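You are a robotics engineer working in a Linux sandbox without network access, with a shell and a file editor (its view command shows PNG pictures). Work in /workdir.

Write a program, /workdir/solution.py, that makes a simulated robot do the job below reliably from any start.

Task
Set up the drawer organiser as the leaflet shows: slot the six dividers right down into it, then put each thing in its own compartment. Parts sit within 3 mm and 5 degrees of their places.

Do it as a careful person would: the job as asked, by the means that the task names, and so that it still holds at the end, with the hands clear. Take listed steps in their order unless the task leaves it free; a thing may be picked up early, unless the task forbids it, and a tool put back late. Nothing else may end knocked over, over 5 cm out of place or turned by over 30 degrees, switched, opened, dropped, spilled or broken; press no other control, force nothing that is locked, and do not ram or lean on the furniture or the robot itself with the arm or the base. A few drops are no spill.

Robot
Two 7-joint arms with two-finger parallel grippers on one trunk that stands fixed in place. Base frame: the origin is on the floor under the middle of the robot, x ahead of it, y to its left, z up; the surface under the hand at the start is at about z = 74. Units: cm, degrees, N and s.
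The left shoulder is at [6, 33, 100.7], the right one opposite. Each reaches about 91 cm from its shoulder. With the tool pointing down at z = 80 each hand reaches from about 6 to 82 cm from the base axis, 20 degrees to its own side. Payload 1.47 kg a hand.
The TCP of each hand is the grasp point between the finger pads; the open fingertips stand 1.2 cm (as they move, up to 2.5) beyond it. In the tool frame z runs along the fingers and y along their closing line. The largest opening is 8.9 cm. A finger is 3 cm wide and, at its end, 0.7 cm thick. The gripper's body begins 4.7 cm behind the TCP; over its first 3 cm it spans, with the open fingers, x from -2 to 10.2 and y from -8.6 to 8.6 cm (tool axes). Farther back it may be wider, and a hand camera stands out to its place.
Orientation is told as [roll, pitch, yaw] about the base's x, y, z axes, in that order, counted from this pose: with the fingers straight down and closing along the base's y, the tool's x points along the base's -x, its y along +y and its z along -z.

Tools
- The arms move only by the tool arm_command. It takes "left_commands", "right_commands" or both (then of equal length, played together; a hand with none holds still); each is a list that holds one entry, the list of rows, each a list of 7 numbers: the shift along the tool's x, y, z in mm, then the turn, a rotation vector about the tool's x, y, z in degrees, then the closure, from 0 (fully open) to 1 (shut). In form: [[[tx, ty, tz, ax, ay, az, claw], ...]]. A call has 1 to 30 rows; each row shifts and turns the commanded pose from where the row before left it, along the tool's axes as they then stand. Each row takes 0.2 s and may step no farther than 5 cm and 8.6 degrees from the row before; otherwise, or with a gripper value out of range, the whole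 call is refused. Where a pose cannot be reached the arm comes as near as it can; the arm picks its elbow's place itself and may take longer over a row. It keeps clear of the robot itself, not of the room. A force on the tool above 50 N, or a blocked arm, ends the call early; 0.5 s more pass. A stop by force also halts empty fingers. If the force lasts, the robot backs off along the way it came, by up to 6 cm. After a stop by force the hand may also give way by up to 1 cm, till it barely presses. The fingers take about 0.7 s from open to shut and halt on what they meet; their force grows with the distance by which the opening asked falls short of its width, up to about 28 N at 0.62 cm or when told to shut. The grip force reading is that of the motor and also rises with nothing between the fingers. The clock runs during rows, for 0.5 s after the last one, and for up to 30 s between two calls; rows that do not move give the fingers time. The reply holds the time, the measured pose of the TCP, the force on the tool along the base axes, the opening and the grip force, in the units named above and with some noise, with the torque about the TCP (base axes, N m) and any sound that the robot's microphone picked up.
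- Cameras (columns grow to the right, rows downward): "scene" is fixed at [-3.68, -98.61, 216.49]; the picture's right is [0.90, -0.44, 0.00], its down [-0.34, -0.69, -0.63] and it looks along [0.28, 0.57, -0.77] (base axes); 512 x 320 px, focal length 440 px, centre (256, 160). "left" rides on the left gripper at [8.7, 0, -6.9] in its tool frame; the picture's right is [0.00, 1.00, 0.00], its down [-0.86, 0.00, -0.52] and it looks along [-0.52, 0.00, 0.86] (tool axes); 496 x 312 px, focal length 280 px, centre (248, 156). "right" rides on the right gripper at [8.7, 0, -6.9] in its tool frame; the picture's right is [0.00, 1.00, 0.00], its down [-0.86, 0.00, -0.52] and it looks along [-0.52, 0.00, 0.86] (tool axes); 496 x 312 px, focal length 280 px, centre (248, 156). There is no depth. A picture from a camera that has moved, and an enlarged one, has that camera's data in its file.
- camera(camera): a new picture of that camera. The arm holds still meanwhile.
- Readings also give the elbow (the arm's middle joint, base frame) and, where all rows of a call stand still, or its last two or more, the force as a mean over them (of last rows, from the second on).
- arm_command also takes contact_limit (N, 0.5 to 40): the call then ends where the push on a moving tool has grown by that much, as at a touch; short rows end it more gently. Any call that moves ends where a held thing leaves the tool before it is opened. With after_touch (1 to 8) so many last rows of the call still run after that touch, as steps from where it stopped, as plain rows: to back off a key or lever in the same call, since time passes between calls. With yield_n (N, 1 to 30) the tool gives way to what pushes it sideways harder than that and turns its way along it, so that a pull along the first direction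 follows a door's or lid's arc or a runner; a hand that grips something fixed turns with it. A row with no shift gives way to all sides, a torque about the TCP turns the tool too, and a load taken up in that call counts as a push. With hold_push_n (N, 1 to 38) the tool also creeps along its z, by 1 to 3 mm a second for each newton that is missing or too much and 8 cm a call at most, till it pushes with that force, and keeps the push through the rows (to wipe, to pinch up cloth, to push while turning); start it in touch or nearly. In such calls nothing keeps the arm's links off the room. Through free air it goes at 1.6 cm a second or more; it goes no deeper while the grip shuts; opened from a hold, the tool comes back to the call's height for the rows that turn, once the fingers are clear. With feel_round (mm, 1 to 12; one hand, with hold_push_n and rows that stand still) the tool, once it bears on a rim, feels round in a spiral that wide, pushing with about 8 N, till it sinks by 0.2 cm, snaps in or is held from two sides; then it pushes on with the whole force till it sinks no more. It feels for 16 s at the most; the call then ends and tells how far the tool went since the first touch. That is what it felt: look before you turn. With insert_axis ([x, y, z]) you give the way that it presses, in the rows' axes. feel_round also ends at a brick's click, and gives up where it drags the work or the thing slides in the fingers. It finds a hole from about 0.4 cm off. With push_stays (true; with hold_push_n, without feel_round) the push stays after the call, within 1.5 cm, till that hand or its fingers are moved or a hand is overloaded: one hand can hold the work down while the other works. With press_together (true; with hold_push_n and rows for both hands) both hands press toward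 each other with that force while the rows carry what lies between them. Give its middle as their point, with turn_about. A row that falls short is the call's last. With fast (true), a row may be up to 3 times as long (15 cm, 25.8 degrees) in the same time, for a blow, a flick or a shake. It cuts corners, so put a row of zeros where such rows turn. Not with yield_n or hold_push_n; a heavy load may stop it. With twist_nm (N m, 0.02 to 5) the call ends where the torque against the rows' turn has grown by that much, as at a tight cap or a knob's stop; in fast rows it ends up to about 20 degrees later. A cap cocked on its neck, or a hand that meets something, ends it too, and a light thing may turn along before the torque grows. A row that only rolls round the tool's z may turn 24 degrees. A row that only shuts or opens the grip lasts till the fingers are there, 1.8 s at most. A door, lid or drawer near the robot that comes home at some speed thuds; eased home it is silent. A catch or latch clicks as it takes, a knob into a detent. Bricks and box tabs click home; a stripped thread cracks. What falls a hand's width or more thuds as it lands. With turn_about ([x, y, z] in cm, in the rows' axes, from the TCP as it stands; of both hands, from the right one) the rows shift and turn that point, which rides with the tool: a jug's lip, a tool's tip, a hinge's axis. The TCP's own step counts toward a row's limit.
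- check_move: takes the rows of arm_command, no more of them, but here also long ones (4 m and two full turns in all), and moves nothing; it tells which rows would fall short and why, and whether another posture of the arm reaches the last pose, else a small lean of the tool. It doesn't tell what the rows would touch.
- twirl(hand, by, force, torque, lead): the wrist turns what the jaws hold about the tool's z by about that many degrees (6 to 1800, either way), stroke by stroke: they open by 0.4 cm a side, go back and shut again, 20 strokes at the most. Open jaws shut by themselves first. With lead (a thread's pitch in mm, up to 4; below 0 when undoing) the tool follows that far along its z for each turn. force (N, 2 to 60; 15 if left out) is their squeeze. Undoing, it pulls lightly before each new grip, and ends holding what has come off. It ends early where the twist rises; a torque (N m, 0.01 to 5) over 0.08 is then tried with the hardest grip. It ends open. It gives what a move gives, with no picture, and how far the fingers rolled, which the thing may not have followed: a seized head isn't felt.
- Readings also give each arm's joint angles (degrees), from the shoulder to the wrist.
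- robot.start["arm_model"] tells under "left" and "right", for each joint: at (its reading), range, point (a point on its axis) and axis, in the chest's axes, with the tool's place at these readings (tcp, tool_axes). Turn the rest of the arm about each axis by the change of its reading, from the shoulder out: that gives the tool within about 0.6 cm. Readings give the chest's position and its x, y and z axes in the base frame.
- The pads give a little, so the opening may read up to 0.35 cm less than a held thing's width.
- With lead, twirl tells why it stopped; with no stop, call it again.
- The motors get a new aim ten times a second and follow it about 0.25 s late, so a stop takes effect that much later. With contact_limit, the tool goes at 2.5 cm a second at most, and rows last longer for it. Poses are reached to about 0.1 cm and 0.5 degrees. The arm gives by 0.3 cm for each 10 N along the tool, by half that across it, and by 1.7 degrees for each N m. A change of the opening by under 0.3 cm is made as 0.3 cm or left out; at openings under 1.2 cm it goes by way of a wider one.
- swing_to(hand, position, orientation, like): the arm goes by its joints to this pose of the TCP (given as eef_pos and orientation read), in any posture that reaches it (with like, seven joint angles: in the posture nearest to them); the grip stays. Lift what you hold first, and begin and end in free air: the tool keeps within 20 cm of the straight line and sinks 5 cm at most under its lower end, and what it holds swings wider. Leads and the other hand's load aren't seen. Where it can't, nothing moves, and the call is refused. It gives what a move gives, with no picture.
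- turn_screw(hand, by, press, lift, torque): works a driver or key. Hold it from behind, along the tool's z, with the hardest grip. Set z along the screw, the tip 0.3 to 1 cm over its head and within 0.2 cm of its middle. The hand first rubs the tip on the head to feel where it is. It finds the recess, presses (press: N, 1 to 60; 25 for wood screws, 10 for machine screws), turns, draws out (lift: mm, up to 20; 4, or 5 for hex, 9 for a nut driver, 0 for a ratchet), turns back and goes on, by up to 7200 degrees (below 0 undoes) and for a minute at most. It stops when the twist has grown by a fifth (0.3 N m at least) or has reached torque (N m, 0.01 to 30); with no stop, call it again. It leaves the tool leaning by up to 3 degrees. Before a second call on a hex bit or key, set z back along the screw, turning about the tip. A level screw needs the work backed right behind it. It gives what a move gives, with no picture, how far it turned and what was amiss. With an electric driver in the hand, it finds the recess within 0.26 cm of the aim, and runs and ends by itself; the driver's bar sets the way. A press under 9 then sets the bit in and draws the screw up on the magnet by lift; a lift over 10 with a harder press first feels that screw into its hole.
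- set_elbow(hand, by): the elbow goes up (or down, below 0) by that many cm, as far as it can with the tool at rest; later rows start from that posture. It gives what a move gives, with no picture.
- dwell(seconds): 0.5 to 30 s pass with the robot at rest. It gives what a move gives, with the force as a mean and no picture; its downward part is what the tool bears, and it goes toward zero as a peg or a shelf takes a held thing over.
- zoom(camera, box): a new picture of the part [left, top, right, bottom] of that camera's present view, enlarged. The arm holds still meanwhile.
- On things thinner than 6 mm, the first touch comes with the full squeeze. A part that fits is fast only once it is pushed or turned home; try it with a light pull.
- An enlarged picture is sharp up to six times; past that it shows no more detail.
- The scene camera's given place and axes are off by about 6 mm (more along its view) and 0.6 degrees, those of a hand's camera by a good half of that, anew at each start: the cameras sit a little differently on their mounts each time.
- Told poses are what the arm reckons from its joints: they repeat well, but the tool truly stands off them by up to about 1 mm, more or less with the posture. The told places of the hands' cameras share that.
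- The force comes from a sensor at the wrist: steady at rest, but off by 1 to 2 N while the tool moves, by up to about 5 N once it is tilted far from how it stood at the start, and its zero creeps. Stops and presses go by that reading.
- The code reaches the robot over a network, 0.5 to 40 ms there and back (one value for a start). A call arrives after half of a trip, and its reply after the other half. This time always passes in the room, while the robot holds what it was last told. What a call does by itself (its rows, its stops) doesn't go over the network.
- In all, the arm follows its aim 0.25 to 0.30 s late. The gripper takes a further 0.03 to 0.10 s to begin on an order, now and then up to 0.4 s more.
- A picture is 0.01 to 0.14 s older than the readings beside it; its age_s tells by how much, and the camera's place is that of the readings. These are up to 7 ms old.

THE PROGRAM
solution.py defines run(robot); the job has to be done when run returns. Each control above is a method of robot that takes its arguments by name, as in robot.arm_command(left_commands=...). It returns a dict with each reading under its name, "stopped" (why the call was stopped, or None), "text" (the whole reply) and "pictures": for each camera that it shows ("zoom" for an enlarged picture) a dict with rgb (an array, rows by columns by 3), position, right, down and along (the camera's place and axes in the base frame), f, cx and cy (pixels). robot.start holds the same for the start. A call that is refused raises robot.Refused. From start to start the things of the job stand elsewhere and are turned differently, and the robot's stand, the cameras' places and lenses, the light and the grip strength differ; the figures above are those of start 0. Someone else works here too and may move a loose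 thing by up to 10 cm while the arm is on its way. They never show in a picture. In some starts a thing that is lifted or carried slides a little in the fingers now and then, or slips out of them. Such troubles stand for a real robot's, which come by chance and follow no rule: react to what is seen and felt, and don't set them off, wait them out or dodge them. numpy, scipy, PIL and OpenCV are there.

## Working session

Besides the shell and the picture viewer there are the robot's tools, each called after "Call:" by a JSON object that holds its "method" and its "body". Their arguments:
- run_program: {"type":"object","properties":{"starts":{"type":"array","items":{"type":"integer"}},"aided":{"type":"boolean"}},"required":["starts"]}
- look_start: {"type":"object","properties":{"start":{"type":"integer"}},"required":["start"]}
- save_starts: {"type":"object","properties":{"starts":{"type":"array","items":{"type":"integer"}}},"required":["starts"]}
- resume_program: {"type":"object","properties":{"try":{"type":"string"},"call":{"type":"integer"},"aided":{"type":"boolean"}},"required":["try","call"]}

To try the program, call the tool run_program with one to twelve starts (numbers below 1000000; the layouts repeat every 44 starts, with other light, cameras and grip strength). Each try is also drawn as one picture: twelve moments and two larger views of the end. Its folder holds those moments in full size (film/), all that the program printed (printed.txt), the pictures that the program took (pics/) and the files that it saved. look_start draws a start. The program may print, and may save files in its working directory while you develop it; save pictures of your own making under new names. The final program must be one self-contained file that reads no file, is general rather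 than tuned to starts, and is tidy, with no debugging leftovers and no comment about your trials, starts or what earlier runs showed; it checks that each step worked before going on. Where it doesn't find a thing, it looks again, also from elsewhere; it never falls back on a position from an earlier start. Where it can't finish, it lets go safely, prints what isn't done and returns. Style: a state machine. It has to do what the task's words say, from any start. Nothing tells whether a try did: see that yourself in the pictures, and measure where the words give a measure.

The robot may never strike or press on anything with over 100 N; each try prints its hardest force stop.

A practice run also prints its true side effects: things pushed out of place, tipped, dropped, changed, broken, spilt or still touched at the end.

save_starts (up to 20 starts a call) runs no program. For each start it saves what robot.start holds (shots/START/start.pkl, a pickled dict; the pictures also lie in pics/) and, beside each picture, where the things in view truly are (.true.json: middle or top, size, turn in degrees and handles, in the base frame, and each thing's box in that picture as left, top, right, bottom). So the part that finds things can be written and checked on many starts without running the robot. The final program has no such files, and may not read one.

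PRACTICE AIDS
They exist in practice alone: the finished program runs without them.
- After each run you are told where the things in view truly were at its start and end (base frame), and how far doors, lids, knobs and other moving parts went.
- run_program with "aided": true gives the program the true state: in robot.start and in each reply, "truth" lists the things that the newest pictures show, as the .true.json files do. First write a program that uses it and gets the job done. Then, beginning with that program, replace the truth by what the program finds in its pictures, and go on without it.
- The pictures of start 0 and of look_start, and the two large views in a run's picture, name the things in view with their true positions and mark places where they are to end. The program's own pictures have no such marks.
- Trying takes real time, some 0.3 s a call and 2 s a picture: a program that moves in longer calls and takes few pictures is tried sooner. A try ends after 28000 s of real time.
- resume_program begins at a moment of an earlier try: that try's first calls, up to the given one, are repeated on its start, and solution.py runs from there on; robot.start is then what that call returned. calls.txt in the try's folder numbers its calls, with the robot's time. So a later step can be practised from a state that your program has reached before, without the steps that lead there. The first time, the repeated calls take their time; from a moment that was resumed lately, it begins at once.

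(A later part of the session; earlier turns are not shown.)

```bash
cd /workdir && cat src/d_vision.py src/e_calib.py
```

```text
# ---------------------------------------------------------------- seeing

CAMERA_TILT = 31.14
CAMERA_MOUNT = pose((8.676, 0, -6.928), pitch=-CAMERA_TILT) @ pose(yaw=90)
STEP = 0.5


class View:
    """A hand camera's picture with the tool's pose and the error of the camera's mount."""

    def __init__(self, picture, tcp, opening, mount_error):
        self.rgb = np.asarray(picture['rgb'], np.float32)[..., :3] / 255
        self.lab = cv2.cvtColor(self.rgb, cv2.COLOR_RGB2Lab)
        self.size = np.array(self.rgb.shape[1::-1])
        self.focal, self.centre = picture['f'], np.array([picture['cx'], picture['cy']]) - 0.5
        axes = Rotation.from_matrix(np.column_stack([picture['right'], picture['down'], picture['along']]))
        self.tool = pose(tcp)
        self.tool[:3, :3] = axes.as_matrix() @ CAMERA_MOUNT[:3, :3].T
        self.opening = opening
        self.covers = [(FINGER, self.tool @ frame) for frame in finger_frames(opening)]
        self.likenesses = {}
        self.mount(mount_error)

    def mount(self, error):
        self.camera = self.tool @ twist(error) @ CAMERA_MOUNT
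        self.eye = self.camera[:3, 3]

    def shift(self, correction):
        self.camera = correction @ self.camera
        self.eye = self.camera[:3, 3]

    def project(self, points):
        local = (points - self.eye) @ self.camera[:3, :3]
        return local[..., :2] / np.maximum(local[..., 2:], 0.5) * self.focal + self.centre

    def inside(self, pixels, margin=2):
        return ((pixels >= margin) & (pixels <= self.size - 1 - margin)).all(-1)

    def hidden(self, points, bodies, margin):
        out = np.zeros(len(points), bool)
        for solids, frame in bodies:
            back = inv(frame)
            local, eye = put(back, points), put(back, self.eye)
            for solid in solids:
                out |= solid.hides(local, eye, margin)
        return out

    def sample(self, image, pixels):
        flat = pixels.reshape(len(pixels), -1, 2).astype(np.float32)
        out = cv2.remap(image, flat, None, cv2.INTER_LINEAR, borderMode=cv2.BORDER_REPLICATE)
        return out.reshape(pixels.shape[:-1] + image.shape[2:])

    def likeness(self, tint):
        """How well each pixel has the tint, from 0 to 1."""
        if tint not in self.likenesses:
            logs, bright = np.log(cv2.GaussianBlur(self.rgb, (0, 0), 0.6) + 0.047), self.rgb.max(2)
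            off = np.hypot(logs[..., 0] - logs[..., 1] - tint.red, logs[..., 2] - logs[..., 1] - tint.blue)
            spread = 0.12 + 0.12 * np.hypot(tint.red, tint.blue + 0.15)
            lit = np.clip(2.5 * bright / max(tint.darkest, 1e-3) - 1.5, 0, 1) * np.clip(3 - 2 * bright / tint.brightest, 0, 1)
            self.likenesses[tint] = (np.exp(-0.5 * (off / spread) ** 2) * lit).astype(np.float32)
        return self.likenesses[tint]

    def free_pixels(self):
        """1 where nothing of the hands is in the way."""
        free = np.zeros(self.size[::-1], np.float32)
        free[3:-3, 3:-3] = 1
        for solids, frame in self.covers:
            for solid in solids:
                hull = cv2.convexHull(self.project(put(frame, solid.points)).clip(-3000, 3000).astype(np.int32))
                cv2.fillConvexPoly(free, hull, 0)
        return cv2.erode(free, np.ones((7, 7)))


def outline(view, solids, frame, others):
    """Points of a shape (in its own frame) that show as edges, with their outward normals in the picture."""
    eye = put(inv(frame), view.eye)
    found, normals = [np.zeros((0, 3))], [np.zeros((0, 2))]
    for solid in solids:
        sight = eye - solid.points[0]
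        if solid.normal is not None and sight @ solid.normal < 0.25 * norm(sight):
            continue
        world = put(frame, solid.points)
        depth = (world - view.eye) @ view.camera[:3, 2]
        if depth.min() < 1:
            continue
        pixels = view.project(world)
        first = cv2.convexHull(pixels.astype(np.float32), returnPoints=False).ravel()
        second = np.roll(first, -1)
        along = pixels[second] - pixels[first]
        length = np.maximum(np.linalg.norm(along, axis=1), 1e-6)
        ends = np.cumsum(length)
        marks = np.arange(1.0, ends[-1], np.clip(ends[-1] / 130, 3.0, 6.0))
        if len(first) <= 6:
            marks = np.concatenate([marks, *[(ends - share * length)[length > 2.5] for share in (0.35, 0.5, 0.65)]])
        edge = np.searchsorted(ends, marks)
        share = 1 - (ends[edge] - marks) / length[edge]
        a, b = first[edge], second[edge]
        share = (share / depth[b] / (share / depth[b] + (1 - share) / depth[a]))[:, None]
        points = solid.points[a] * (1 - share) + solid.points[b] * share
        keep = ~view.hidden(put(frame, points), [([other for other in solids if other is not solid], frame)], -0.06)
        found.append(points[keep])
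        normals.append((along[edge, ::-1] * [1, -1] / length[edge, None])[keep] * (-1 if solid.hole else 1))
    points, normals = np.vstack(found), np.vstack(normals)
    world = put(frame, points)
    keep = view.inside(view.project(world)) & ~view.hidden(world, others, 0.12)
    return points[keep], normals[keep]


def edge_strength(view, pixels, normals, tint, reach):
    """How sharply the colour changes at offsets along each normal, and how well the tint ends there."""
    offsets = np.arange(-reach - 2, reach + 2 + STEP / 2, STEP)
    line = pixels[:, None] + normals[:, None] * offsets[:, None]
    beside = (normals[:, ::-1] * [1, -1])[:, None, None] * np.array([-1.2, 0, 1.2])[:, None]
    colours = view.sample(view.lab, line[:, :, None] + beside).mean(2)
    slope = gaussian_filter1d(colours, 0.8 / STEP, axis=1, order=1) / STEP
    alike, trim = view.sample(view.likeness(tint), line), int(2 / STEP)
    ends = 0.3 + 0.7 * alike[:, :-2 * trim] * (1 - 0.7 * alike[:, 2 * trim:])
    return np.linalg.norm(slope, axis=2)[:, trim:-trim], ends


def nearest_edges(view, pixels, normals, tint, reach):
    """The offset of the best edge near each point, and a weight from 0 (none) to 1 (clear)."""
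    strength, ends = edge_strength(view, pixels, normals, tint, reach)
    offsets = np.linspace(-reach, reach, strength.shape[1])[1:-1]
    before, here, after = strength[:, :-2], strength[:, 1:-1], strength[:, 2:]
    weight = np.where((here >= before) & (here > after), here ** 2 / (here ** 2 + 1.5 ** 2), 0)
    best = (weight * np.sqrt(here) * ends[:, 1:-1] * np.exp(-2 * (offsets / reach) ** 2)).argmax(1)
    before, here, after, weight = (a[np.arange(len(best)), best] for a in (before, here, after, weight))
    fine = 0.5 * (before - after) / np.minimum(before - 2 * here + after, -1e-6)
    return offsets[best] + STEP * np.clip(fine, -0.5, 0.5), weight


@dataclass
class Fit:
    frame: np.ndarray
    support: float = 0.0
    points: int = 0
    doubt: np.ndarray = field(default_factory=lambda: np.full(6, np.inf))

    def good(self, support=0.55):
        return self.points >= 30 and self.support >= support


def best_cell(strengths, ends, slopes, spans, reach):
    """Try a grid of changes of pose and give the one that lays the outline on the most edges."""
    swing = np.percentile(np.abs(slopes), 85, axis=0) * spans
    ways = np.argsort(-swing)[:3]
    pitch = max(1.0, (np.prod(2 * swing[ways] + 1) / 25000) ** (1 / 3))
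    counts = 2 * np.round(swing[ways] / pitch).astype(int) + 1
    grid = np.array(list(itertools.product(*[np.linspace(-1, 1, n) * (n > 1) for n in counts])))
    score = gaussian_filter1d(ends * strengths / (strengths + 4), 0.5 * pitch / STEP, axis=1)
    score -= 0.5 * gaussian_filter1d(score, 4 * pitch / STEP, axis=1)
    total = np.zeros(len(grid))
    moves = (grid * spans[ways]).astype(np.float32)
    for row, slope in zip(score, slopes[:, ways].astype(np.float32)):
        total += row.take(((moves @ slope + reach) / STEP + 0.5).astype(int), mode='clip')
    change = np.zeros(6)
    change[ways] = moves[(total * (1 - 0.04 * (grid ** 2).sum(1))).argmax()]
    return change


def fit(views, kind, frame, spans, others=(), pivot=None):
    """Lay a shape's outline on the pictures' edges.

    The spans tell how far it may shift and turn along each axis of the pivot (its own frame if none).
    """
    spans = np.asarray(spans, float)
    free = np.flatnonzero(spans)
    pivot = frame if pivot is None else pivot
    local = inv(pivot) @ frame
    change, result = np.zeros(6), Fit(frame)
    for reach in (None, 3.0, 2.5, 2.0, 2.0):
        frame = pivot @ twist(change) @ local
        seen = []
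        for view in views:
            points, normals = outline(view, kind.solids, frame, [*others, *view.covers])
            if len(points):
                pixels = view.project(put(frame, points))
                slopes = np.zeros((len(points), 6))
                for way in free:
                    nudged = pivot @ twist(change + 0.01 * np.eye(6)[way]) @ local
                    slopes[:, way] = ((view.project(put(nudged, points)) - pixels) * normals).sum(1) / 0.01
                seen.append((view, pixels, normals, slopes))
        if sum(len(item[1]) for item in seen) < 12:
            return Fit(frame)
        slopes = np.vstack([item[3] for item in seen])
        if reach is None:
            reach = float(np.ceil(min(np.percentile(np.abs(slopes) @ spans, 90), 90))) + 2
            edges = np.hstack([edge_strength(*item[:3], kind.tint, reach) for item in seen])
            change = best_cell(*edges, slopes, spans, reach)
            continue
        offsets, clear = np.hstack([nearest_edges(*item[:3], kind.tint, reach) for item in seen])
        slopes, step, pull = slopes[:, free], np.zeros(len(free)), 1 / spans[free] ** 2
        for _ in range(5):
            weights = clear / (1 + ((offsets - slopes @ step) / (0.3 * reach)) ** 2) ** 2
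            normal = slopes.T @ (slopes * weights[:, None]) + np.diag(pull)
            step = np.linalg.solve(normal, slopes.T @ (weights * offsets) - pull * change[free])
        change[free] += step
        doubt = np.zeros(6)
        doubt[free] = np.sqrt(np.diag(np.linalg.inv(normal)))
        support = float(np.mean(clear * np.exp(-((offsets - slopes @ step) / 1.3) ** 4)))
        result = Fit(pivot @ twist(change) @ local, support, len(offsets), doubt)
    return result



CELL = 0.2


def top_maps(views, tint, plane):
    """The tint's likeness and the edges' direction (as a doubled angle) on a level plane, as a mean of the views."""
    total, count = np.zeros((3, *plane.shape[:2]), np.float32), np.zeros(plane.shape[:2], np.float32)
    for view in views:
        pixels = view.project(plane)
        sight = view.eye - plane
        seen = view.sample(view.free_pixels(), pixels) * (sight[..., 2] > 0.8 * np.hypot(sight[..., 0], sight[..., 1]))
        if seen.any():
            lab = view.sample(view.lab, pixels)
            dx, dy = cv2.Sobel(lab, -1, 0, 1) / 8, cv2.Sobel(lab, -1, 1, 0) / 8
            xx, yy, xy = (dx * dx).sum(2), (dy * dy).sum(2), (dx * dy).sum(2)
            scale = 1 / (xx + yy + 2.0 ** 2)
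            total += seen * np.array([view.sample(view.likeness(tint), pixels), (xx - yy) * scale, 2 * xy * scale])
            count += seen
    return total / (count + 0.3)


def templates(mark, yaw):
    """What top_maps shows of an outline: its colour against the surroundings, and its edges.

    For a thin strip, edges that run on past its ends count against it.
    """
    half_size = mark.points.max(0)
    longer = mark.points * [1 + 3 * (half_size[1] < 0.5) / half_size[0], 1, 1]
    half = np.ceil(np.abs(put(pose(yaw=yaw), longer)).max(0)[:2] / CELL).astype(int) + 6
    drawn = []
    for points in (mark.points, longer):
        fill = np.zeros(4 * (2 * half + 1), np.float32)
        corners = put(pose(yaw=yaw), points)[:, :2] / CELL + half
        cv2.fillConvexPoly(fill, np.round((corners + 0.5)[:, ::-1] * 4 - 0.5).astype(np.int32), 1)
        fill = cv2.resize(fill, None, fx=0.25, fy=0.25, interpolation=cv2.INTER_AREA)
        dx, dy = cv2.Sobel(fill, -1, 0, 1), cv2.Sobel(fill, -1, 1, 0)
        drawn.append(np.array([fill, dx * dx - dy * dy, 2 * dx * dy, dx * dx + dy * dy]))
    own, beyond = drawn[0], drawn[1] - drawn[0]
    around = cv2.dilate(own[0], np.ones((9, 9))) - own[0]
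    return own[0] / own[0].sum() - 0.5 * around / around.sum(), *(own[1:3] - 1.5 * beyond[1:3]) / own[3].sum()


def search(views, kind, area, level, yaws, others=(), count=3):
    """The likeliest fits of a part that stands on a level within an area, away from the other bodies."""
    xs, ys = np.arange(*area[:2], CELL), np.arange(*area[2:], CELL)
    plane = np.dstack(np.broadcast_arrays(xs[:, None], ys, level + kind.mark.points[0, 2]))
    maps = top_maps(views, kind.tint, plane)
    for solids, frame in others:
        shadow = np.vstack([put(frame, solid.points) for solid in solids])[:, :2]
        taken = np.zeros(plane.shape[:2], np.uint8)
        cv2.fillConvexPoly(taken, cv2.convexHull(np.round((shadow - plane[0, 0, :2]) / CELL)[:, ::-1].astype(np.int32)), 1)
        maps[:, cv2.dilate(taken, np.ones((3, 3))) > 0] = 0
    scores = []
    for yaw in yaws:
        colour, *edges = [cv2.filter2D(a, -1, b, borderType=cv2.BORDER_CONSTANT) for a, b in zip(maps, templates(kind.mark, yaw))]
        scores.append(np.maximum(colour, 0) ** 0.7 * np.maximum(sum(edges), 0))
    score, turn, found = np.max(scores, axis=0), np.argmax(scores, axis=0), []
    for _ in range(count):
        cell = np.unravel_index(score.argmax(), score.shape)
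        if found and score[cell] < 0.5 * found[0][0]:
            break
        spin = 0 if kind.period == 0 else min(8, 40 / kind.size[0])
        guess = pose((*plane[cell][:2], level), yaws[turn[cell]])
        found.append((float(score[cell]), fit(views, kind, guess, (0.5, 0.5, 0, 0, 0, spin), others)))
        score[np.hypot(xs[:, None] - xs[cell[0]], ys - ys[cell[1]]) < 2] = 0
    return sorted(found, key=lambda item: -item[0] * item[1].support)


DARK = Tint(0.08, -0.2, 0.0, 0.2)


def finger_shift(view):
    """How far the fingers seem to stand off their place, along the tool's axes, before the mount is known."""
    bare = copy.copy(view)
    bare.covers = []
    pads = Kind('pads', (0, 0, 0), DARK, [solid.moved(frame) for frame in finger_frames(view.opening) for solid in FINGER[:2]])
    return (inv(view.tool) @ fit([bare], pads, view.tool, (0.9, 0.9, 0.9, 0, 0, 0)).frame)[:3, 3]


def calibrate(views, box):
    """The error of a camera's mount and the organiser's pose, from the fingers and the organiser's outline.

    The unknowns: the mount (6), the organiser (4), how far blur moves each kind of edge (2), and
    for each view how far the tool stands off its told place (3).
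    """
    spread = np.r_[[0.4] * 3, [0.5] * 3, 3, 3, 0.3, 5, 0.4, 0.4, [0.04] * 3 * len(views)]
    x = np.zeros(len(spread))

    def bodies(x, k):
        views[k].mount(x[:6])
        return [(ORGANISER.solids, pose(x[12 + 3 * k:15 + 3 * k]) @ box @ pose(x[6:9], yaw=x[9])), *views[k].covers]

    def residuals(x):
        frames, out = [bodies(x, k) for k in range(len(views))], []
        for k, body, points, normals, pixels, weights in matches:
            gap = ((pixels - views[k].project(put(frames[k][body][1], points))) * normals).sum(1) - x[10 + (body > 0)]
            out.append(weights * np.sign(gap) * np.sqrt(np.log1p((gap / soft) ** 2)))
        return np.concatenate([*out, x / spread])

    x[:3] = -np.median([finger_shift(view) for view in views], axis=0)
    bodies_seen = [fit([view], ORGANISER, bodies(x, k)[0][1], (1.5, 1.5, 0, 0, 0, 3)).frame for k, view in enumerate(views)]
    for reach in (4.0, 4.0, 3.0, 2.0, 2.0):
        matches, soft = [], 0.25 * reach if bodies_seen is None else 3.0
        for k, view in enumerate(views):
            for body, (solids, frame) in enumerate(bodies(x, k)):
                frame = frame if body or bodies_seen is None else bodies_seen[k]
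                points, normals = outline(view, solids, frame, [] if body else view.covers)
                keep = (points[:, 2] > -1.5) & (np.abs(points[:, 1]) < 0.75) if body else points[:, 2] > 2
                if keep.any():
                    pixels = view.project(put(frame, points[keep]))
                    offsets, clear = nearest_edges(view, pixels, normals[keep], DARK if body else WOOD, reach)
                    weights = np.sqrt(clear) * (0.4 if body else 0.8)
                    matches.append((k, body, points[keep], normals[keep], pixels + normals[keep] * offsets[:, None], weights))
        x, bodies_seen = least_squares(residuals, x, x_scale=spread, max_nfev=6).x, None
    gaps = residuals(x)[:-len(x)]
    weights = np.concatenate([match[5] for match in matches])
    support = float(np.mean((weights > 0.3) & (np.abs(gaps) < 1.2 * weights)))
    note('calibrated', x[:6], x[10:12], 'jitter', x[12:].std(), 'support', support)  #dbg
    return x[:6], Fit(box @ pose(x[6:9], yaw=x[9]), support, len(gaps))
```

```bash
cd /workdir && cat src/f_arm.py src/g_plan.py
```

```text
# ---------------------------------------------------------------- the arms

SAFE = TABLE + 12.0
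REACH = 63.3


class Trouble(Exception):
    """A step did not go as planned."""


def tool_pose(q):
    """The pose of tool coordinates: x, y, z, yaw (not wrapped), pitch and roll."""
    return pose(q[:3], *q[3:]) @ FINGERS_DOWN


def coordinates(tool, near_yaw):
    roll, pitch, yaw = Rotation.from_matrix((tool @ FINGERS_DOWN)[:3, :3]).as_euler('xyz', degrees=True)
    return np.r_[tool[:3, 3], near_yaw + wrap(yaw - near_yaw), pitch, roll]


def raised(q, by):
    return q + [0, 0, by, 0, 0, 0]


def at_least(q, z):
    return raised(q, max(0.0, z - q[2]))


class Link:
    """The robot's controls, with the newest readings."""

    def __init__(self, robot):
        self.robot, self.readings = robot, dict(robot.start)

    def call(self, control, **arguments):
        try:
            reply = getattr(self.robot, control)(**arguments)
        except self.robot.Refused as refusal:
            raise Trouble(f'{control} was refused: {refusal}')
        self.readings.update(reply)
        return reply


class Arm:
    """One arm with its gripper and camera. Its bias is what it reckons too much against the other."""

    def __init__(self, link, name):
        self.link, self.name, self.side = link, name, 1 if name == 'left' else -1
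        self.shoulder = np.add(link.readings['chest position'], link.readings['arm_model'][name]['point'][0])
        self.bias, self.mount_error, self.claw = np.zeros(3), np.zeros(6), 0.0
        self.rest = np.array([32, 46 * self.side, 104, 90 * self.side, 0, 0], float)

    def read(self, what):
        return np.array(self.link.readings[f'{self.name}_{what}'], float)

    def tool(self):
        return pose(self.read('eef_pos') - self.bias, *self.read('orientation')[::-1]) @ FINGERS_DOWN

    def where(self):
        return coordinates(self.tool(), self.middle_yaw(self.read('eef_pos')) + self.side * self.read('joint angles')[6])

    def is_at(self, q, shift=0.5, turn=2.0):
        error = q - self.where()
        return norm(error[:3]) <= shift and norm(error[3:]) <= turn

    def opening(self):
        return float(self.read('width'))

    def holds(self):
        """Whether something keeps the fingers from the opening that was asked."""
        return self.opening() > (1 - self.claw) * OPEN + 0.2

    def middle_yaw(self, point):
        """The tool's yaw at a point with the last joint in the middle of its range."""
        return np.degrees(np.arctan2(point[1] - self.shoulder[1], point[0] - self.shoulder[0])) + 180 * self.side

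    def yaws(self, point, yaw, period=360):
        """All yaws that the wrist allows at a point and that differ from the given one by whole periods."""
        middle = self.middle_yaw(point) - 10 * self.side
        first = middle - 150 + (yaw - middle + 150) % period
        return np.arange(first, middle + 150, period)

    def reaches(self, q):
        """Whether the wrist, which circles the tool's axis, comes within the arm's length of the shoulder."""
        along_tool = put(inv(tool_pose(q)), self.shoulder) + [0, 0, 24.7]
        return np.hypot(along_tool[2], norm(along_tool[:2]) - 7.6) < REACH

    def move(self, *stops, step=3.5, limit=None):
        """Go straight from stop to stop, easing in and out. Gives the reason if the move ended early."""
        path = [self.where()]
        for stop in stops:
            start, way = path[-1], stop - path[-1]
            span = max(norm(way[:3]) / step, norm(way[3:]) / min(7.5, 5 * step))
            if span > 1e-3:
                count = int(np.ceil(span)) + 2 * (span > 1)
                shares = np.cumsum([min(k + 1, count - k, 3) for k in range(count)])
                path += [start + way * share / shares[-1] for share in shares]
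        path += [path[-1]] * 2
        steps = [inv(tool_pose(a)) @ tool_pose(b) for a, b in zip(path, path[1:])]
        rows = [[*(10 * s[:3, 3]), *Rotation.from_matrix(s[:3, :3]).as_rotvec(degrees=True), self.claw] for s in steps]
        options = {} if limit is None else {'contact_limit': limit}
        for first in range(0, len(rows), 30):
            chunk = np.round(rows[first:first + 30], 5).tolist()
            stopped = self.link.call('arm_command', **{f'{self.name}_commands': [chunk]}, **options)['stopped']
            if stopped:
                note(self.name, 'STOPPED', stopped, self.where(), 'F', self.read('contact_force'), 'M', self.read('moment'), 'w', self.opening())  #dbg
                return stopped
        return None

    def go(self, *stops, **options):
        stopped = self.move(*stops, **options)
        if stopped:
            raise Trouble(f'the {self.name} hand was stopped: {stopped}')

    def rise(self, by, step=0.5):
        self.go(raised(self.where(), by), step=step)

    def travel(self, target, height=SAFE, step=3.5):
        """Go up to a safe height, across and on to the target."""
        self.go(at_least(self.where(), height), at_least(target, height), target, step=step)
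        note(self.name, 'at', self.where(), 'err', self.where() - target, self.read('joint angles').astype(int), 'elbow', self.read('elbow').astype(int))  #dbg
        if not self.is_at(target):
            self.go(target, step=step)
        if not self.is_at(target):
            self.untwist()
            raise Trouble(f'the {self.name} hand did not get to its place')

    def settle(self, target, shift=0.06, turn=0.5, tries=4):
        """Nudge the hand till its readings are the target's: the joints stick on small steps."""
        for _ in range(tries):
            error = target - self.where()
            if norm(error[:2]) <= shift and abs(error[2]) <= 0.1 and abs(error[3]) <= turn and norm(error[4:]) <= 2 * turn:
                break
            self.go(target)
        note('   settled', _, target - self.where())  #dbg

    def grip(self, opening):
        self.claw = float(np.clip(1 - opening / OPEN, 0, 1))
        self.link.call('arm_command', **{f'{self.name}_commands': [[[0, 0, 0, 0, 0, 0, self.claw]] * 3]})

    def untwist(self):
        """Over many moves the elbow wanders to one side; bring it back over the line of the arm."""
        joints = self.read('joint angles')
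        if abs(joints[2]) > 100 and not self.holds():
            self.go(at_least(self.where(), SAFE + 9))
            bearing = self.middle_yaw(self.read('eef_pos')) - 180 * self.side
            before = self.where(), self.link.readings['t']  #dbg
            self.link.call('swing_to', hand=self.name, position=self.read('eef_pos').tolist(), orientation=self.read('orientation').tolist(),
                           like=[-self.side * bearing, 0, 0, 110, 0, 70, joints[6]])
            note(self.name, 'UNTWIST', joints.astype(int), self.read('joint angles').astype(int), self.where() - before[0], self.link.readings['t'] - before[1])  #dbg

    def park(self):
        if not self.is_at(self.rest, 2, 5):
            self.travel(self.rest)

    def look(self, around=None):
        """A picture; with points, an enlarged one that just holds them."""
        if around is None:
            picture = self.link.call('camera', camera=self.name)['pictures'][self.name]
        else:
            whole = self.link.robot.start['pictures'][self.name]
            size = np.array(whole['rgb'].shape[1::-1])
            local = put(inv(self.tool() @ twist(self.mount_error) @ CAMERA_MOUNT), around)
            pixels = (local[:, :2] / local[:, 2:] * whole['f'] + size / 2).clip(0, size)
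            half = size / 2 * np.clip((np.ptp(pixels, axis=0) / size).max() * 1.1, 1 / 3, 1)
            middle = ((pixels.min(0) + pixels.max(0)) / 2).clip(half, size - half)
            box = np.r_[middle - half, middle + half].tolist()
            picture = self.link.call('zoom', camera=self.name, box=box)['pictures']['zoom']
        return View(picture, self.read('eef_pos') - self.bias, self.opening(), self.mount_error)

    def stand(self, eye, yaw, slant):
        """Bring the camera to a point, or as near as the arm gets, looking along a heading and slanted from plumb."""
        q = np.r_[eye, yaw, CAMERA_TILT - slant, 0]
        q[:3] -= tool_pose(q)[:3, :3] @ CAMERA_MOUNT[:3, 3]
        for _ in range(60):
            if not self.reaches(q):
                q[:3] += (self.shoulder - q[:3]) / norm(self.shoulder - q[:3])
        if not self.is_at(q, 1, 3):
            self.travel(q)

    def look_from(self, eye, yaw, slant, around=None):
        self.stand(eye, yaw, slant)
        return self.look(around)


# ---------------------------------------------------------------- planning a grip

def lattice(xs, ys, zs, pitch):
    """Points on the underside and the flanks of a box in the tool's frame."""
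    axes = [np.linspace(a, b, int(abs(b - a) / step) + 2) for (a, b), step in zip((xs, ys, zs), (pitch, pitch, 2 * pitch))]
    points = np.array(list(itertools.product(*axes)))
    return points[np.isin(points[:, 0], xs) | np.isin(points[:, 1], ys) | (points[:, 2] == zs[0])]


FINGER_POINTS = np.vstack([lattice((-1.5, 1.5), (0, 0.7), (0, -3.7), 0.38), lattice((-0.75, 0.75), (0.7, 1.25), (-0.85, -3.7), 0.38),
                           lattice((-1.2, 1.2), (0, 1.8), (-3.7, -6), 0.7)])
BODY_POINTS = np.vstack([lattice((-2, 2), (-8.6, 8.6), (-4.7, -5), 1.5), lattice((2, 11.5), (-2.5, 2.5), (-4.7, -8), 1.5)])
BODY = [block(4.4, 15, -14, -4.2), block(9.5, 5, -12, -4.7).moved(pose((6.5, 0, 0))), turned((10, -40), (10, -10))]


def hand_bodies(tool, opening):
    return [(BODY, tool), *[(FINGER, tool @ frame) for frame in finger_frames(opening)]]


def clearance(q, openings, bodies, most=1.0):
    """The least distance between the hand, at any of the openings, and the bodies."""
    hand = [put(frame, FINGER_POINTS) for opening in openings for frame in finger_frames(opening)]
    points = put(tool_pose(q), np.vstack([BODY_POINTS, *hand]))
    points = points[points[:, 2] < TABLE + 9]
    for solids, frame in bodies:
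        local = put(inv(frame), points)
        for solid in solids:
            near = local[((local > solid.points.min(0) - most) & (local < solid.points.max(0) + most)).all(1)]
            if solid.normal is None and len(near):
                most = min(most, solid.distance(near).min())
    return most


def grasp(kind, frame, yaw, pitch, width):
    """The tool coordinates of a grip on a part's top. The short divider is taken beside its middle notch."""
    q = np.r_[put(frame, (1.9 * (kind is SHORT), 0, kind.size[2] - kind.depth)), yaw, pitch, 0]
    q[:3] -= tool_pose(q)[:3, 2] * tip_of(width)
    return q


def squared(kind, held):
    """A part's pose in the tool once the pads have centred it and turned its sides to lie flat on them."""
    held = held.copy()
    held[1, 3] = 0
    if kind.period and kind is not STAMP:
        across = held[1, :2]
        held = held @ pose(yaw=wrap(np.degrees(np.arctan2(across[1], across[0])), 90))
    return held


def bring(kind, held, goal, q):
    """The tool coordinates that stand a part upright on its goal, from its pose with the tool at q."""
    level = twist(np.r_[0, 0, 0, np.degrees(np.cross(held[:3, 2], UP))])
    turn = wrap(yaw_of(goal) - yaw_of(level @ held), kind.period) if kind.period else 0
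    middle = (0, 0, kind.size[2] / 2)
    return coordinates(pose(put(goal, middle), turn) @ level @ pose(-put(held, middle)) @ tool_pose(q), q[3])


def release_height(q, width, bodies):
    """How far above q the fingers have the room to let go."""
    height = 0.1
    while height < 2.6:
        room = clearance(raised(q, height), (width, width + 0.6), bodies, 0.25)
        if room >= 0.2:
            return height
        height += max(0.1, 0.2 - room)
    return np.inf


@dataclass
class Plan:
    cost: float
    arm: Arm
    goal: np.ndarray       # in the organiser
    width: float
    opening: float
    pick: np.ndarray
    place: np.ndarray


def plan_grip(arms, kind, frame, box, goal, bodies, pitches):
    """The best hand and grip to take a part from where it stands to a goal in the organiser, or None."""
    plans = []
    for pitch, arm, (turn, width) in itertools.product(pitches, arms, kind.grips.items()):
        if plans and abs(pitch) * 0.05 > min(plan.cost for plan in plans):
            break

        def options(stand):
            yaws = arm.yaws(stand[:3, 3], turn + yaw_of(stand), 180 if kind in DIVIDERS else kind.period or 15)
            grips = [grasp(kind, stand, yaw, pitch, width) for yaw in yaws]
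            return [q for q in grips if arm.reaches(q) and arm.reaches(at_least(q, SAFE + 3))]

        picks, places = options(frame), options(box @ goal)
        if not picks or not places:
            continue
        opening = min(width + 1.8, OPEN)
        room = [max(clearance(q, (width, opening), bodies), clearance(q, (width, opening - 1), bodies) - 0.2) for q in picks]
        falls = [release_height(q, width, bodies) for q in places]
        for (pick, free), (place, fall) in itertools.product(zip(picks, room), zip(places, falls)):
            same_end = kind.period < 360 or abs(wrap(place[3] - yaw_of(box @ goal) - pick[3] + yaw_of(frame))) < 90
            if free > -0.1 and fall < np.inf and same_end:
                strain = sum(abs(q[3] - arm.middle_yaw(q)) for q in (pick, place)) + abs(place[3] - pick[3])
                cost = fall + 0.05 * abs(pitch) + 2 * (1 - free) ** 2 + 0.25 * width + 0.001 * strain
                narrow = clearance(pick, (opening,), bodies) < free
                plans.append(Plan(cost - 0.25 * min(kind.grips.values()), arm, goal, width, opening - narrow, pick, place))
    return min(plans, key=lambda plan: plan.cost, default=None)
```

```bash
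cd /workdir && cat src/h_job.py
```

```text
# ---------------------------------------------------------------- the job

BAY = pose((8.8, -6, FLOOR), 90)
ATTEMPTS = 8
PITCHES = (0, 6, -6, 12, -12, 18, -18, 24, -24)
CARRY = 7.6

# Where the left camera stands, from the middle of the organiser's rim, with its heading and slant.
CALIBRATION_VIEWS = [((2, 0, 24), 180, 11), ((0, 9, 20), 270, 28), ((0, -9, 20), 90, 28), ((0, 0, 32), 90, 5), ((-7, 0, 22), 25, 25)]
RACK_VIEWS = [((4, 22, 30), 90, 6), ((9, 28, 32), 180, 10)]
LEFT_VIEWS = [((21, 6, 28), 180, 8), ((14, 10, 28), 90, 10)]
# The same for the right camera.
RIGHT_VIEWS = [((21, -10, 28), -180, 8), ((10, -31, 29), -180, 12), ((5, -26, 29), -90, 12), ((-4, -31, 29), -40, 15)]
ORGANISER_VIEWS = [((2, -6, 24), -180, 8), ((2, 6, 24), -180, 8), ((0, -4, 26), -270, 10)]


class State(Enum):
    SURVEY = auto()
    CHOOSE = auto()
    FIND = auto()
    DECIDE = auto()
    PICK = auto()
    SLOT = auto()
    PLACE = auto()
    CHECK = auto()
    NUDGE = auto()
    RECOVER = auto()
    INSPECT = auto()
    FINISH = auto()
    DONE = auto()


@dataclass(eq=False)
class Part:
    kind: Kind
    goal: np.ndarray            # in the organiser
    frame: np.ndarray = None    # where it was last seen, if that is known
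    placed: bool = False
    attempts: int = 0


def spin_of(kind, sweep):
    """The turn that moves a part's ends by so much."""
    return min(10.0, np.degrees(2 * sweep / kind.size[0])) if kind.period else 0.0


class Job:
    def __init__(self, robot):
        link = Link(robot)
        self.left, self.right = self.arms = Arm(link, 'left'), Arm(link, 'right')
        self.parts = [Part(kind, pose((u, v, FLOOR), turn)) for kind, u, v, turn in LEAFLET]
        self.box = self.part = self.plan = self.held = self.seen_held = None
        self.inspections = 0

    def run(self):
        state = State.SURVEY
        while state is not State.DONE:
            try:
                note('==', state.name, self.part and self.part.kind.name, self.left.link.readings['t'])  #dbg
                state = getattr(self, state.name.lower())()
            except Trouble as trouble:
                print(f'{state.name.lower()}: {trouble}')
                note('TROUBLE', trouble)  #dbg
                state = State.FINISH if state in (State.SURVEY, State.RECOVER) else State.DONE if state is State.FINISH else State.RECOVER

    # ------------------------------------------------------------ what is where

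    def bodies(self, *but):
        parts = [(part.kind.solids, part.frame) for part in self.parts if part.frame is not None and part not in but]
        return [(WALLS, self.box), *parts]

    def rim(self):
        return put(self.box, (0, 0, ORGANISER.size[2]))

    def other(self, arm):
        return self.right if arm is self.left else self.left

    def inside(self, frame):
        return bool((np.abs(put(inv(self.box), frame[:3, 3])[:2]) < (15, 10)).all())

    def error(self, part):
        """How far a part is off its place, and by how much it is turned."""
        off = inv(self.box @ part.goal) @ part.frame
        return norm(off[:2, 3]), abs(wrap(yaw_of(off), part.kind.period)) if part.kind.period else 0.0

    def tour(self, arm, stands, middle):
        self.other(arm).park()
        arm.grip(OPEN)
        return [arm.look_from(middle + eye, yaw, slant) for eye, yaw, slant in stands]

    def move_box(self, box):
        """Take a new pose of the organiser; what is in it goes along."""
        for part in self.parts:
            if part.frame is not None and self.inside(part.frame):
                part.frame = box @ inv(self.box) @ part.frame
        self.box = box

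    def track_box(self, views, kind, others):
        """Follow the organiser, which may slide, by its rim or by the grid of its dividers."""
        found = fit(views, kind, self.box, (0.6, 0.6, 0, 0, 0, 1.5), others)
        note('   track', inv(self.box) @ found.frame, found.support, found.points)  #dbg
        if not found.good(0.45):
            raise Trouble('the organiser is not where it was')
        self.move_box(found.frame)

    def track_grid(self, views, *more):
        things = [(solids, frame) for solids, frame in self.bodies() if not any(solids is kind.solids for kind in DIVIDERS)]
        self.track_box(views, GRID, [*things, *more])

    def search_box(self):
        for eye in ((52, 8, 120), (44, 0, 125), (58, 18, 120)):
            views = self.tour(self.left, [(eye, 180, 5)], np.zeros(3))
            score, found = search(views, ORGANISER, (20, 85, -40, 50), TABLE, np.arange(-120, -59, 2))[0]
            note('box', score, found)  #dbg
            if score > 0.3 and found.good(0.4):
                return found.frame
        raise Trouble('the organiser is not to be seen')

    def search_parts(self, views, parts, area, mask):
        """Look for each of the parts in the views; the plainest ones first, so that they rule out their places."""
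        for part in parts:
            part.before = part.frame  #dbg
            part.frame = None
        for part in sorted(parts, key=lambda part: SEARCH_ORDER.index(part.kind)):
            kind = part.kind
            level, yaws = (RACK, np.arange(-10, 11)) if kind in DIVIDERS else (TRAY, np.arange(0, kind.period or 1, 10))
            score, found = search(views, kind, area, TABLE + level, yaws, mask + self.bodies()[1:])[0]
            note('search', kind.name, score, found, truth(kind, found.frame), '' if part.before is None else ('moved', norm((found.frame - part.before)[:2, 3])))  #dbg
            if score * found.support > 0.12:
                part.frame = found.frame

    # ------------------------------------------------------------ the states

    def survey(self):
        """Find the organiser, and with it learn how each camera sits on its hand."""
        self.left.park()
        self.box = self.search_box()
        boxes = []
        for arm in self.arms[::-1]:
            stands = [((x, y * arm.side, z), yaw * arm.side, slant) for (x, y, z), yaw, slant in CALIBRATION_VIEWS]
            arm.mount_error, found = calibrate(self.tour(arm, stands, self.rim()), self.box)
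            note(arm.name, found)  #dbg
            if not found.good(0.7):
                raise Trouble('the organiser does not show clearly')
            self.box = found.frame
            boxes.append(found.frame)
        middle = (boxes[0][:3, 3] + boxes[1][:3, 3]) / 2
        self.box = pose((*middle[:2], TABLE), (yaw_of(boxes[0]) + yaw_of(boxes[1])) / 2)
        for arm, box in zip(self.arms[::-1], boxes):
            arm.bias = box[:3, 3] - self.box[:3, 3]
        return State.CHOOSE

    def choose(self):
        """Take the leaflet's next part. Without all the dividers there are no compartments to fill."""
        for part in self.parts:
            if not part.placed and part.attempts < ATTEMPTS:
                self.part = part
                return State.FIND
            if not part.placed and part.kind in DIVIDERS:
                return State.FINISH
        return State.INSPECT

    def find(self):
        part, (x, y, _) = self.part, self.rim()
        if part.frame is None:
            loose = [other for other in self.parts if not other.placed and (other.kind in DIVIDERS) == (part.kind in DIVIDERS)]
            if part.kind in DIVIDERS:
                self.search_parts(self.tour(self.left, RACK_VIEWS, self.rim()), loose, (x - 22, x + 32, y + 13, y + 48), [(ORGANISER.solids, self.box)])
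            else:
                views = self.tour(self.left, LEFT_VIEWS, self.rim()) + self.tour(self.right, RIGHT_VIEWS, self.rim())
                self.search_parts(views, loose, (x - 22, x + 32, y - 56, y + 28), [(ORGANISER.solids, self.box)])
                if part.frame is None:
                    views += self.tour(self.right, ORGANISER_VIEWS, self.rim())
                    self.search_parts(views, [part], (x - 22, x + 32, y - 56, y + 28), [])
        if part.frame is None:
            part.attempts += 3  #dbg
            raise Trouble(f'the {part.kind.name} is not to be seen')
        if part.kind is SHORT:
            self.find_notched_end(part)
        return State.DECIDE

    def find_notched_end(self, part):
        """The short divider's middle notch lies a little toward its notched end."""
        self.right.park()
        view = self.left.look_from(put(part.frame, (0, 0, 19)) + (0, 14, 0), 270, 38, put(part.frame, SHORT.solids[0].points))
        found = fit([view], SHORT, part.frame, (0.4, 0.3, 0, 0, 0, 1), self.bodies(part))
        side = np.sign(put(inv(found.frame), view.eye)[1]) * SHEET / 2
        spots = put(found.frame, [(x, side, 0.8) for x in (-0.475, 0.475, -1.6, 1.6)])
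        colours = view.sample(cv2.blur(view.lab, (3, 3)), view.project(spots))
        notched, plain = np.linalg.norm(colours[:2] - colours[2:].mean(0), axis=1)
        note('notch', notched, plain, found)  #dbg
        part.frame = found.frame @ pose(yaw=0 if notched > plain else 180)

    def decide(self):
        """Choose a hand and a grip. What no hand can take all the way changes hands in the double compartment."""
        part, bodies = self.part, self.bodies(self.part)
        if part.kind in DIVIDERS:
            self.plan = plan_grip([self.left], part.kind, part.frame, self.box, part.goal, [], PITCHES)
        else:
            self.plan = plan_grip(self.arms, part.kind, part.frame, self.box, part.goal, bodies, PITCHES[:5])
            if self.plan is None and part.kind is not PUNCH:
                self.plan = plan_grip(self.arms, part.kind, part.frame, self.box, BAY, bodies, PITCHES)
        if self.plan is None:
            part.attempts += 3  #dbg
            raise Trouble(f'there is no way to grip the {part.kind.name}')
        note('plan', self.plan.arm.name, 'BAY' * (self.plan.goal is BAY), self.plan.cost, self.plan.width, self.plan.opening, self.plan.pick, self.plan.place)  #dbg
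        return State.PICK

    def pick(self):
        part, plan = self.part, self.plan
        kind, arm, others = part.kind, plan.arm, self.bodies(part)
        if kind in DIVIDERS:
            self.take_watch(kind)
        else:
            self.other(arm).park()
        arm.untwist()
        arm.grip(plan.opening)
        arm.travel(at_least(plan.pick, SAFE))
        found = fit([arm.look()], kind, part.frame, (1.0, 1.0, 0, 0, 0, spin_of(kind, 0.5)), others)
        note('above', found, (found.frame - part.frame)[:3, 3], truth(kind, found.frame))  #dbg
        if not found.good(0.5):
            raise Trouble(f'the {kind.name} is not where it was')
        shift, turn = norm((found.frame - part.frame)[:3, 3]), wrap(yaw_of(found.frame) - yaw_of(part.frame))
        part.frame = found.frame
        if shift > 0.4 or abs(turn) > 5:
            part.attempts += 0.5
            return State.CHOOSE
        plan.pick = grasp(kind, part.frame, plan.pick[3] + turn * (kind.period > 0), plan.pick[4], plan.width)
        arm.go(at_least(plan.pick, SAFE), raised(plan.pick, kind.depth + 2.5))
        arm.go(plan.pick, step=0.5, limit=6)
        arm.settle(plan.pick)
        arm.grip(plan.width - 1.0)
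        note('gripped', arm.opening(), plan.width, arm.read('grasp_force'), arm.read('contact_force'))  #dbg
        if not plan.width - (0.2 if kind in DIVIDERS else 0.55) < arm.opening() < plan.width + 0.3:
            raise Trouble(f'the fingers did not close on the {kind.name}')
        self.held = squared(kind, inv(arm.tool()) @ part.frame)
        if kind not in DIVIDERS:
            self.seen_held = self.held
            self.seen_held = self.see_held(arm.look(), 0.6)
        arm.rise(1.5)
        return State.SLOT if kind in DIVIDERS else State.PLACE

    def carry(self):
        """Take what the hand holds over everything else, to above its place."""
        place = self.plan.place
        self.part.frame = None
        self.plan.arm.travel(raised(place, CARRY), place[2] + CARRY, step=2.5)

    def take_watch(self, kind):
        """The right camera watches the left hand from the side."""
        yaw = 62 if kind is LONG else 80
        self.right.stand(self.rim() - 31 * heading(yaw) + 21 * UP, yaw - 360, 55)

    def side_view(self, *more):
        """A picture from the right camera, brought into line with the left by the organiser's rim."""
        view = self.right.look(put(self.box, block(31, 21, 0, 8).points))
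        view.covers += hand_bodies(self.left.tool(), self.left.opening())
        box = fit([view], ORGANISER, self.box, (0.8, 0.8, 0, 0, 0, 2), more)
        note('   side box', inv(self.box) @ box.frame, box.support)  #dbg
        if not box.good(0.5):
            raise Trouble('the organiser is not where it was')
        view.shift(self.box @ inv(box.frame))
        return view

    def watch(self):
        """See where the organiser stands and how the divider lies in the fingers."""
        arm, kind = self.left, self.part.kind
        frame = arm.tool() @ self.held
        own = arm.look()
        self.track_box([own], ORGANISER, [(kind.solids, frame)])
        side = self.side_view((kind.solids, frame))
        found = fit([side], kind, frame, (0.8, 0, 0.6, 0, 4, 0), pivot=arm.tool())
        both = fit([side, own], kind, found.frame, (0.2, 0, 0.2, 0, 0.5, 0), pivot=arm.tool())
        note('watch', self.held, '->', inv(arm.tool()) @ found.frame, found.support, found.points, 'both', inv(arm.tool()) @ both.frame, both.support, truth(kind, both.frame))  #dbg
        if not found.good(0.5):
            raise Trouble(f'the {kind.name} is not to be seen in the fingers')
        self.held = inv(arm.tool()) @ both.frame

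    def feed(self, seat):
        """Lower the divider step by step. Gives None once it is down, else the moment about the grip that held it up."""
        arm = self.left
        arm.go(raised(seat, 3.7), step=0.5)
        arm.settle(raised(seat, 3.7), 0.03, 0.2, 5)
        force, moment = arm.read('contact_force'), arm.read('moment')
        for height in (2.7, 2.2, 1.6, 1.0, 0.35):
            arm.move(raised(arm.where(), seat[2] + height - arm.where()[2]), step=0.3, limit=8)
            push, tip = (arm.read('contact_force') - force)[2], (arm.read('moment') - moment) @ arm.tool()[:3, 1]
            note('   down', height, arm.where() - seat, 'F', arm.read('contact_force') - force, 'M', arm.read('moment') - moment, 'tip', tip)  #dbg
            if push > 4 or (push > 1.5 and abs(tip) > 0.22):
                return tip
        for _ in range(4):
            arm.move(raised(arm.where(), -0.2), step=0.2, limit=8)
            note('   floor', arm.where() - seat, 'F', arm.read('contact_force') - force, 'M', arm.read('moment') - moment)  #dbg
            if (arm.read('contact_force') - force)[2] > 2.5:
                break
        return None

    def slot(self):
        """Put a divider into its slots. An end that catches on the rim is moved inward, then to either side."""
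        part, arm = self.part, self.left
        self.carry()
        arm.go(raised(self.plan.place, 4.4))
        inward = 0.0
        for across in (0, 0, 0, 0.13, -0.13, 0, 0.2, -0.2):
            self.watch()
            seat = bring(part.kind, arm.tool() @ self.held, self.box @ part.goal, arm.where())
            seat[:3] += pose(yaw=seat[3] + 180)[:3, :3] @ (inward, across, 0)
            tip = self.feed(seat)
            if tip is None:
                break
            note('BLOCKED', tip, inward, across)  #dbg
            inward = float(np.clip(inward - 0.1 * np.sign(tip), -0.2, 0.2)) if across == 0 else 0.0
            arm.rise(seat[2] + 4.4 - arm.where()[2])
        else:
            raise Trouble(f'the {part.kind.name} does not go into its slots')
        self.let_go(1.6)
        part.frame = self.box @ part.goal
        return State.CHECK

    def let_go(self, opening):
        arm = self.plan.arm
        arm.grip(opening)
        self.held = None
        arm.go(raised(arm.where(), 2.0), at_least(raised(arm.where(), 2.0), SAFE), step=2.0)

    def see_held(self, view, reach):
        """How the thing seems to lie in the fingers. Along the line of sight this errs, but always alike."""
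        kind = self.part.kind
        spans = np.multiply((0.8, 0.1, 0.8, 2, 12, 12 if kind is STAMP else 0), reach)
        found = fit([view], kind, view.tool @ self.seen_held, spans, self.bodies(self.part), view.tool @ pose((0, 0, 1.8)))
        seen = inv(view.tool) @ found.frame
        corners = np.vstack([solid.points for solid in kind.solids])  #dbg
        px = np.linalg.norm(view.project(put(found.frame, corners)) - view.project(put(view.tool @ self.seen_held, corners)), axis=1)  #dbg
        note('in hand', self.seen_held, '->', seen, found.support, found.points, 'px', px.mean(), px.max(), truth(kind, view.tool @ self.held), 'w', view.opening)  #dbg
        if not found.good(0.4):
            raise Trouble(f'the {kind.name} is not to be seen in the fingers')
        return seen

    def follow_slip(self, view):
        """Allow for it if the thing has slid in the fingers."""
        seen = self.see_held(view, 1.0)
        corners = self.part.kind.solids[0].points
        moved = view.project(put(view.tool @ seen, corners)) - view.project(put(view.tool @ self.seen_held, corners))
        if np.linalg.norm(moved, axis=1).mean() > 2.0:
            note('SLID', seen @ inv(self.seen_held))  #dbg
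            self.held, self.seen_held = seen @ inv(self.seen_held) @ self.held, seen

    def release_pose(self):
        arm, kind = self.plan.arm, self.part.kind
        place = bring(kind, arm.tool() @ self.held, self.box @ self.plan.goal, arm.where())
        height = release_height(place, self.plan.width, self.bodies(self.part))
        note('   release', height)  #dbg
        if height == np.inf:
            raise Trouble(f'there is no room to set the {kind.name} down')
        return raised(place, height)

    def place(self):
        part, plan, arm = self.part, self.plan, self.plan.arm
        self.carry()
        view = arm.look()
        self.follow_slip(view)
        self.track_grid([view], (part.kind.solids, view.tool @ self.held))
        target = self.release_pose()
        above = raised(target, self.rim()[2] + 0.8 - (tool_pose(target) @ self.held)[2, 3])
        arm.go(raised(target, arm.where()[2] - target[2]), above, step=1.5, limit=6)
        arm.settle(above)
        arm.go(raised(target, 0.3), step=0.4, limit=4)
        self.follow_slip(arm.look())
        target = self.release_pose()
        arm.move(target, step=0.2, limit=4)
        arm.settle(target)
        self.let_go(plan.width + 0.6)
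        part.frame = self.box @ plan.goal
        return State.CHECK

    def check(self):
        """See that a divider is right down, or that a thing stands in the middle of its compartment."""
        part, arm = self.part, self.plan.arm
        kind, frame = part.kind, part.frame
        if kind in DIVIDERS:
            found = fit([self.side_view()], kind, frame, (0, 0, 0.6, 0, 2, 0), self.bodies(part))
            note('seated', inv(frame) @ found.frame, found.support, found.points, truth(kind, frame))  #dbg
            part.placed = True
            return State.CHOOSE
        arm.grip(OPEN)
        middle, yaw = put(frame, (0, 0, 3)), arm.where()[3]
        view = arm.look_from(middle + 20 * UP + 3 * heading(yaw), yaw, 9, middle + ring(5.5, 5.5, 0, 5.5))
        self.track_grid([view])
        found = fit([view], kind, part.frame, (0.8, 0.8, 0, 0, 0, spin_of(kind, 0.5)), self.bodies(part))
        off = inv(self.box @ self.plan.goal) @ found.frame
        note('checked', kind.name, arm.name, 'BAY' * (self.plan.goal is BAY), off, 'tool', pose(yaw=-yaw)[:2, :2] @ (found.frame - self.box @ self.plan.goal)[:2, 3], found.support, found.points, truth(kind, found.frame))  #dbg
        if not found.good(0.5):
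            raise Trouble(f'the {kind.name} is not in its compartment')
        part.frame = found.frame
        shift, turn = self.error(part)
        part.placed = shift < 0.22 and turn < 3
        return State.CHOOSE if part.placed or shift > 1 else State.NUDGE

    def nudge(self):
        """Slide a thing to its place with the fingertips on its top. A tall one is gripped again."""
        part, arm = self.part, self.plan.arm
        kind = part.kind
        part.attempts += 1
        if part.attempts >= ATTEMPTS or kind.size[2] > 4.5:
            return State.CHOOSE
        opening = min(kind.size[0] - 2, 4)
        yaws = arm.yaws(part.frame[:3, 3], yaw_of(part.frame) + 90, kind.period or 90)
        touches = [np.r_[put(part.frame, (0, 0, kind.size[2] + tip_of(opening))), yaw, 0, 0] for yaw in yaws]
        touch = min(touches, key=lambda q: abs(q[3] - arm.middle_yaw(q)) - 200 * clearance(q, (opening,), self.bodies(part), 0.4))
        arm.grip(opening)
        arm.travel(at_least(touch, SAFE))
        arm.go(raised(touch, 1.0), step=1.0, limit=6)
        arm.settle(raised(touch, 1.0))
        arm.move(raised(touch, -0.5), step=0.15, limit=2.5)
        start = arm.where()
        end = bring(kind, part.frame, self.box @ part.goal, start)
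        note('nudge', start - touch, 'F', arm.read('contact_force'), 'by', end - start)  #dbg
        arm.settle(end, 0.04, 0.5, 2)
        note('nudged', arm.where() - end, 'F', arm.read('contact_force'))  #dbg
        arm.go(raised(arm.where(), 1.0), at_least(arm.where(), SAFE), step=1.0)
        part.frame = self.box @ part.goal
        return State.CHECK

    def put_back(self):
        """Set what the hand holds down where it came from."""
        arm, pick = self.plan.arm, self.plan.pick
        if norm((arm.where() - pick)[:2]) > 1:
            arm.travel(raised(pick, CARRY), pick[2] + CARRY, step=2.5)
        arm.settle(raised(pick, arm.where()[2] - pick[2]))
        arm.move(pick, step=0.5, limit=4)
        self.let_go(self.plan.opening)

    def recover(self):
        """Empty the hands and lift them clear, then look again for the organiser and for all that is loose."""
        if self.held is not None and self.plan.arm.holds():
            self.put_back()
        self.held = None
        for arm in self.arms:
            if arm.where()[2] < SAFE - 0.5:
                arm.grip(min(arm.opening() + 0.8, OPEN))
                arm.go(at_least(arm.where(), SAFE), step=1.5)
        self.move_box(fit(self.tour(self.left, CALIBRATION_VIEWS[:1], self.rim()), ORGANISER, self.box, (2, 2, 0, 0, 0, 4)).frame)
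        note('   box', self.box, truth(ORGANISER, self.box))  #dbg
        self.part.attempts += 1
        self.part.frame = None
        return State.CHOOSE

    def inspect(self):
        views = self.tour(self.right, ORGANISER_VIEWS, self.rim())
        self.track_grid(views)
        for part in self.parts:
            goal = self.box @ part.goal
            found = fit(views, part.kind, goal, (0.6, 0.6, 0.6, 0, 0, spin_of(part.kind, 0.3)), self.bodies(part))
            note('final', part.kind.name, inv(goal) @ found.frame, found.support, truth(part.kind, goal))  #dbg
        return State.FINISH

    def finish(self):
        for arm in self.arms:
            arm.park()
        missing = [part.kind.name for part in self.parts if not part.placed]
        print('Not done: ' + ', '.join(missing) if missing else 'All parts are in their places.')
        return State.DONE


def run(robot):
    Job(robot).run()
```

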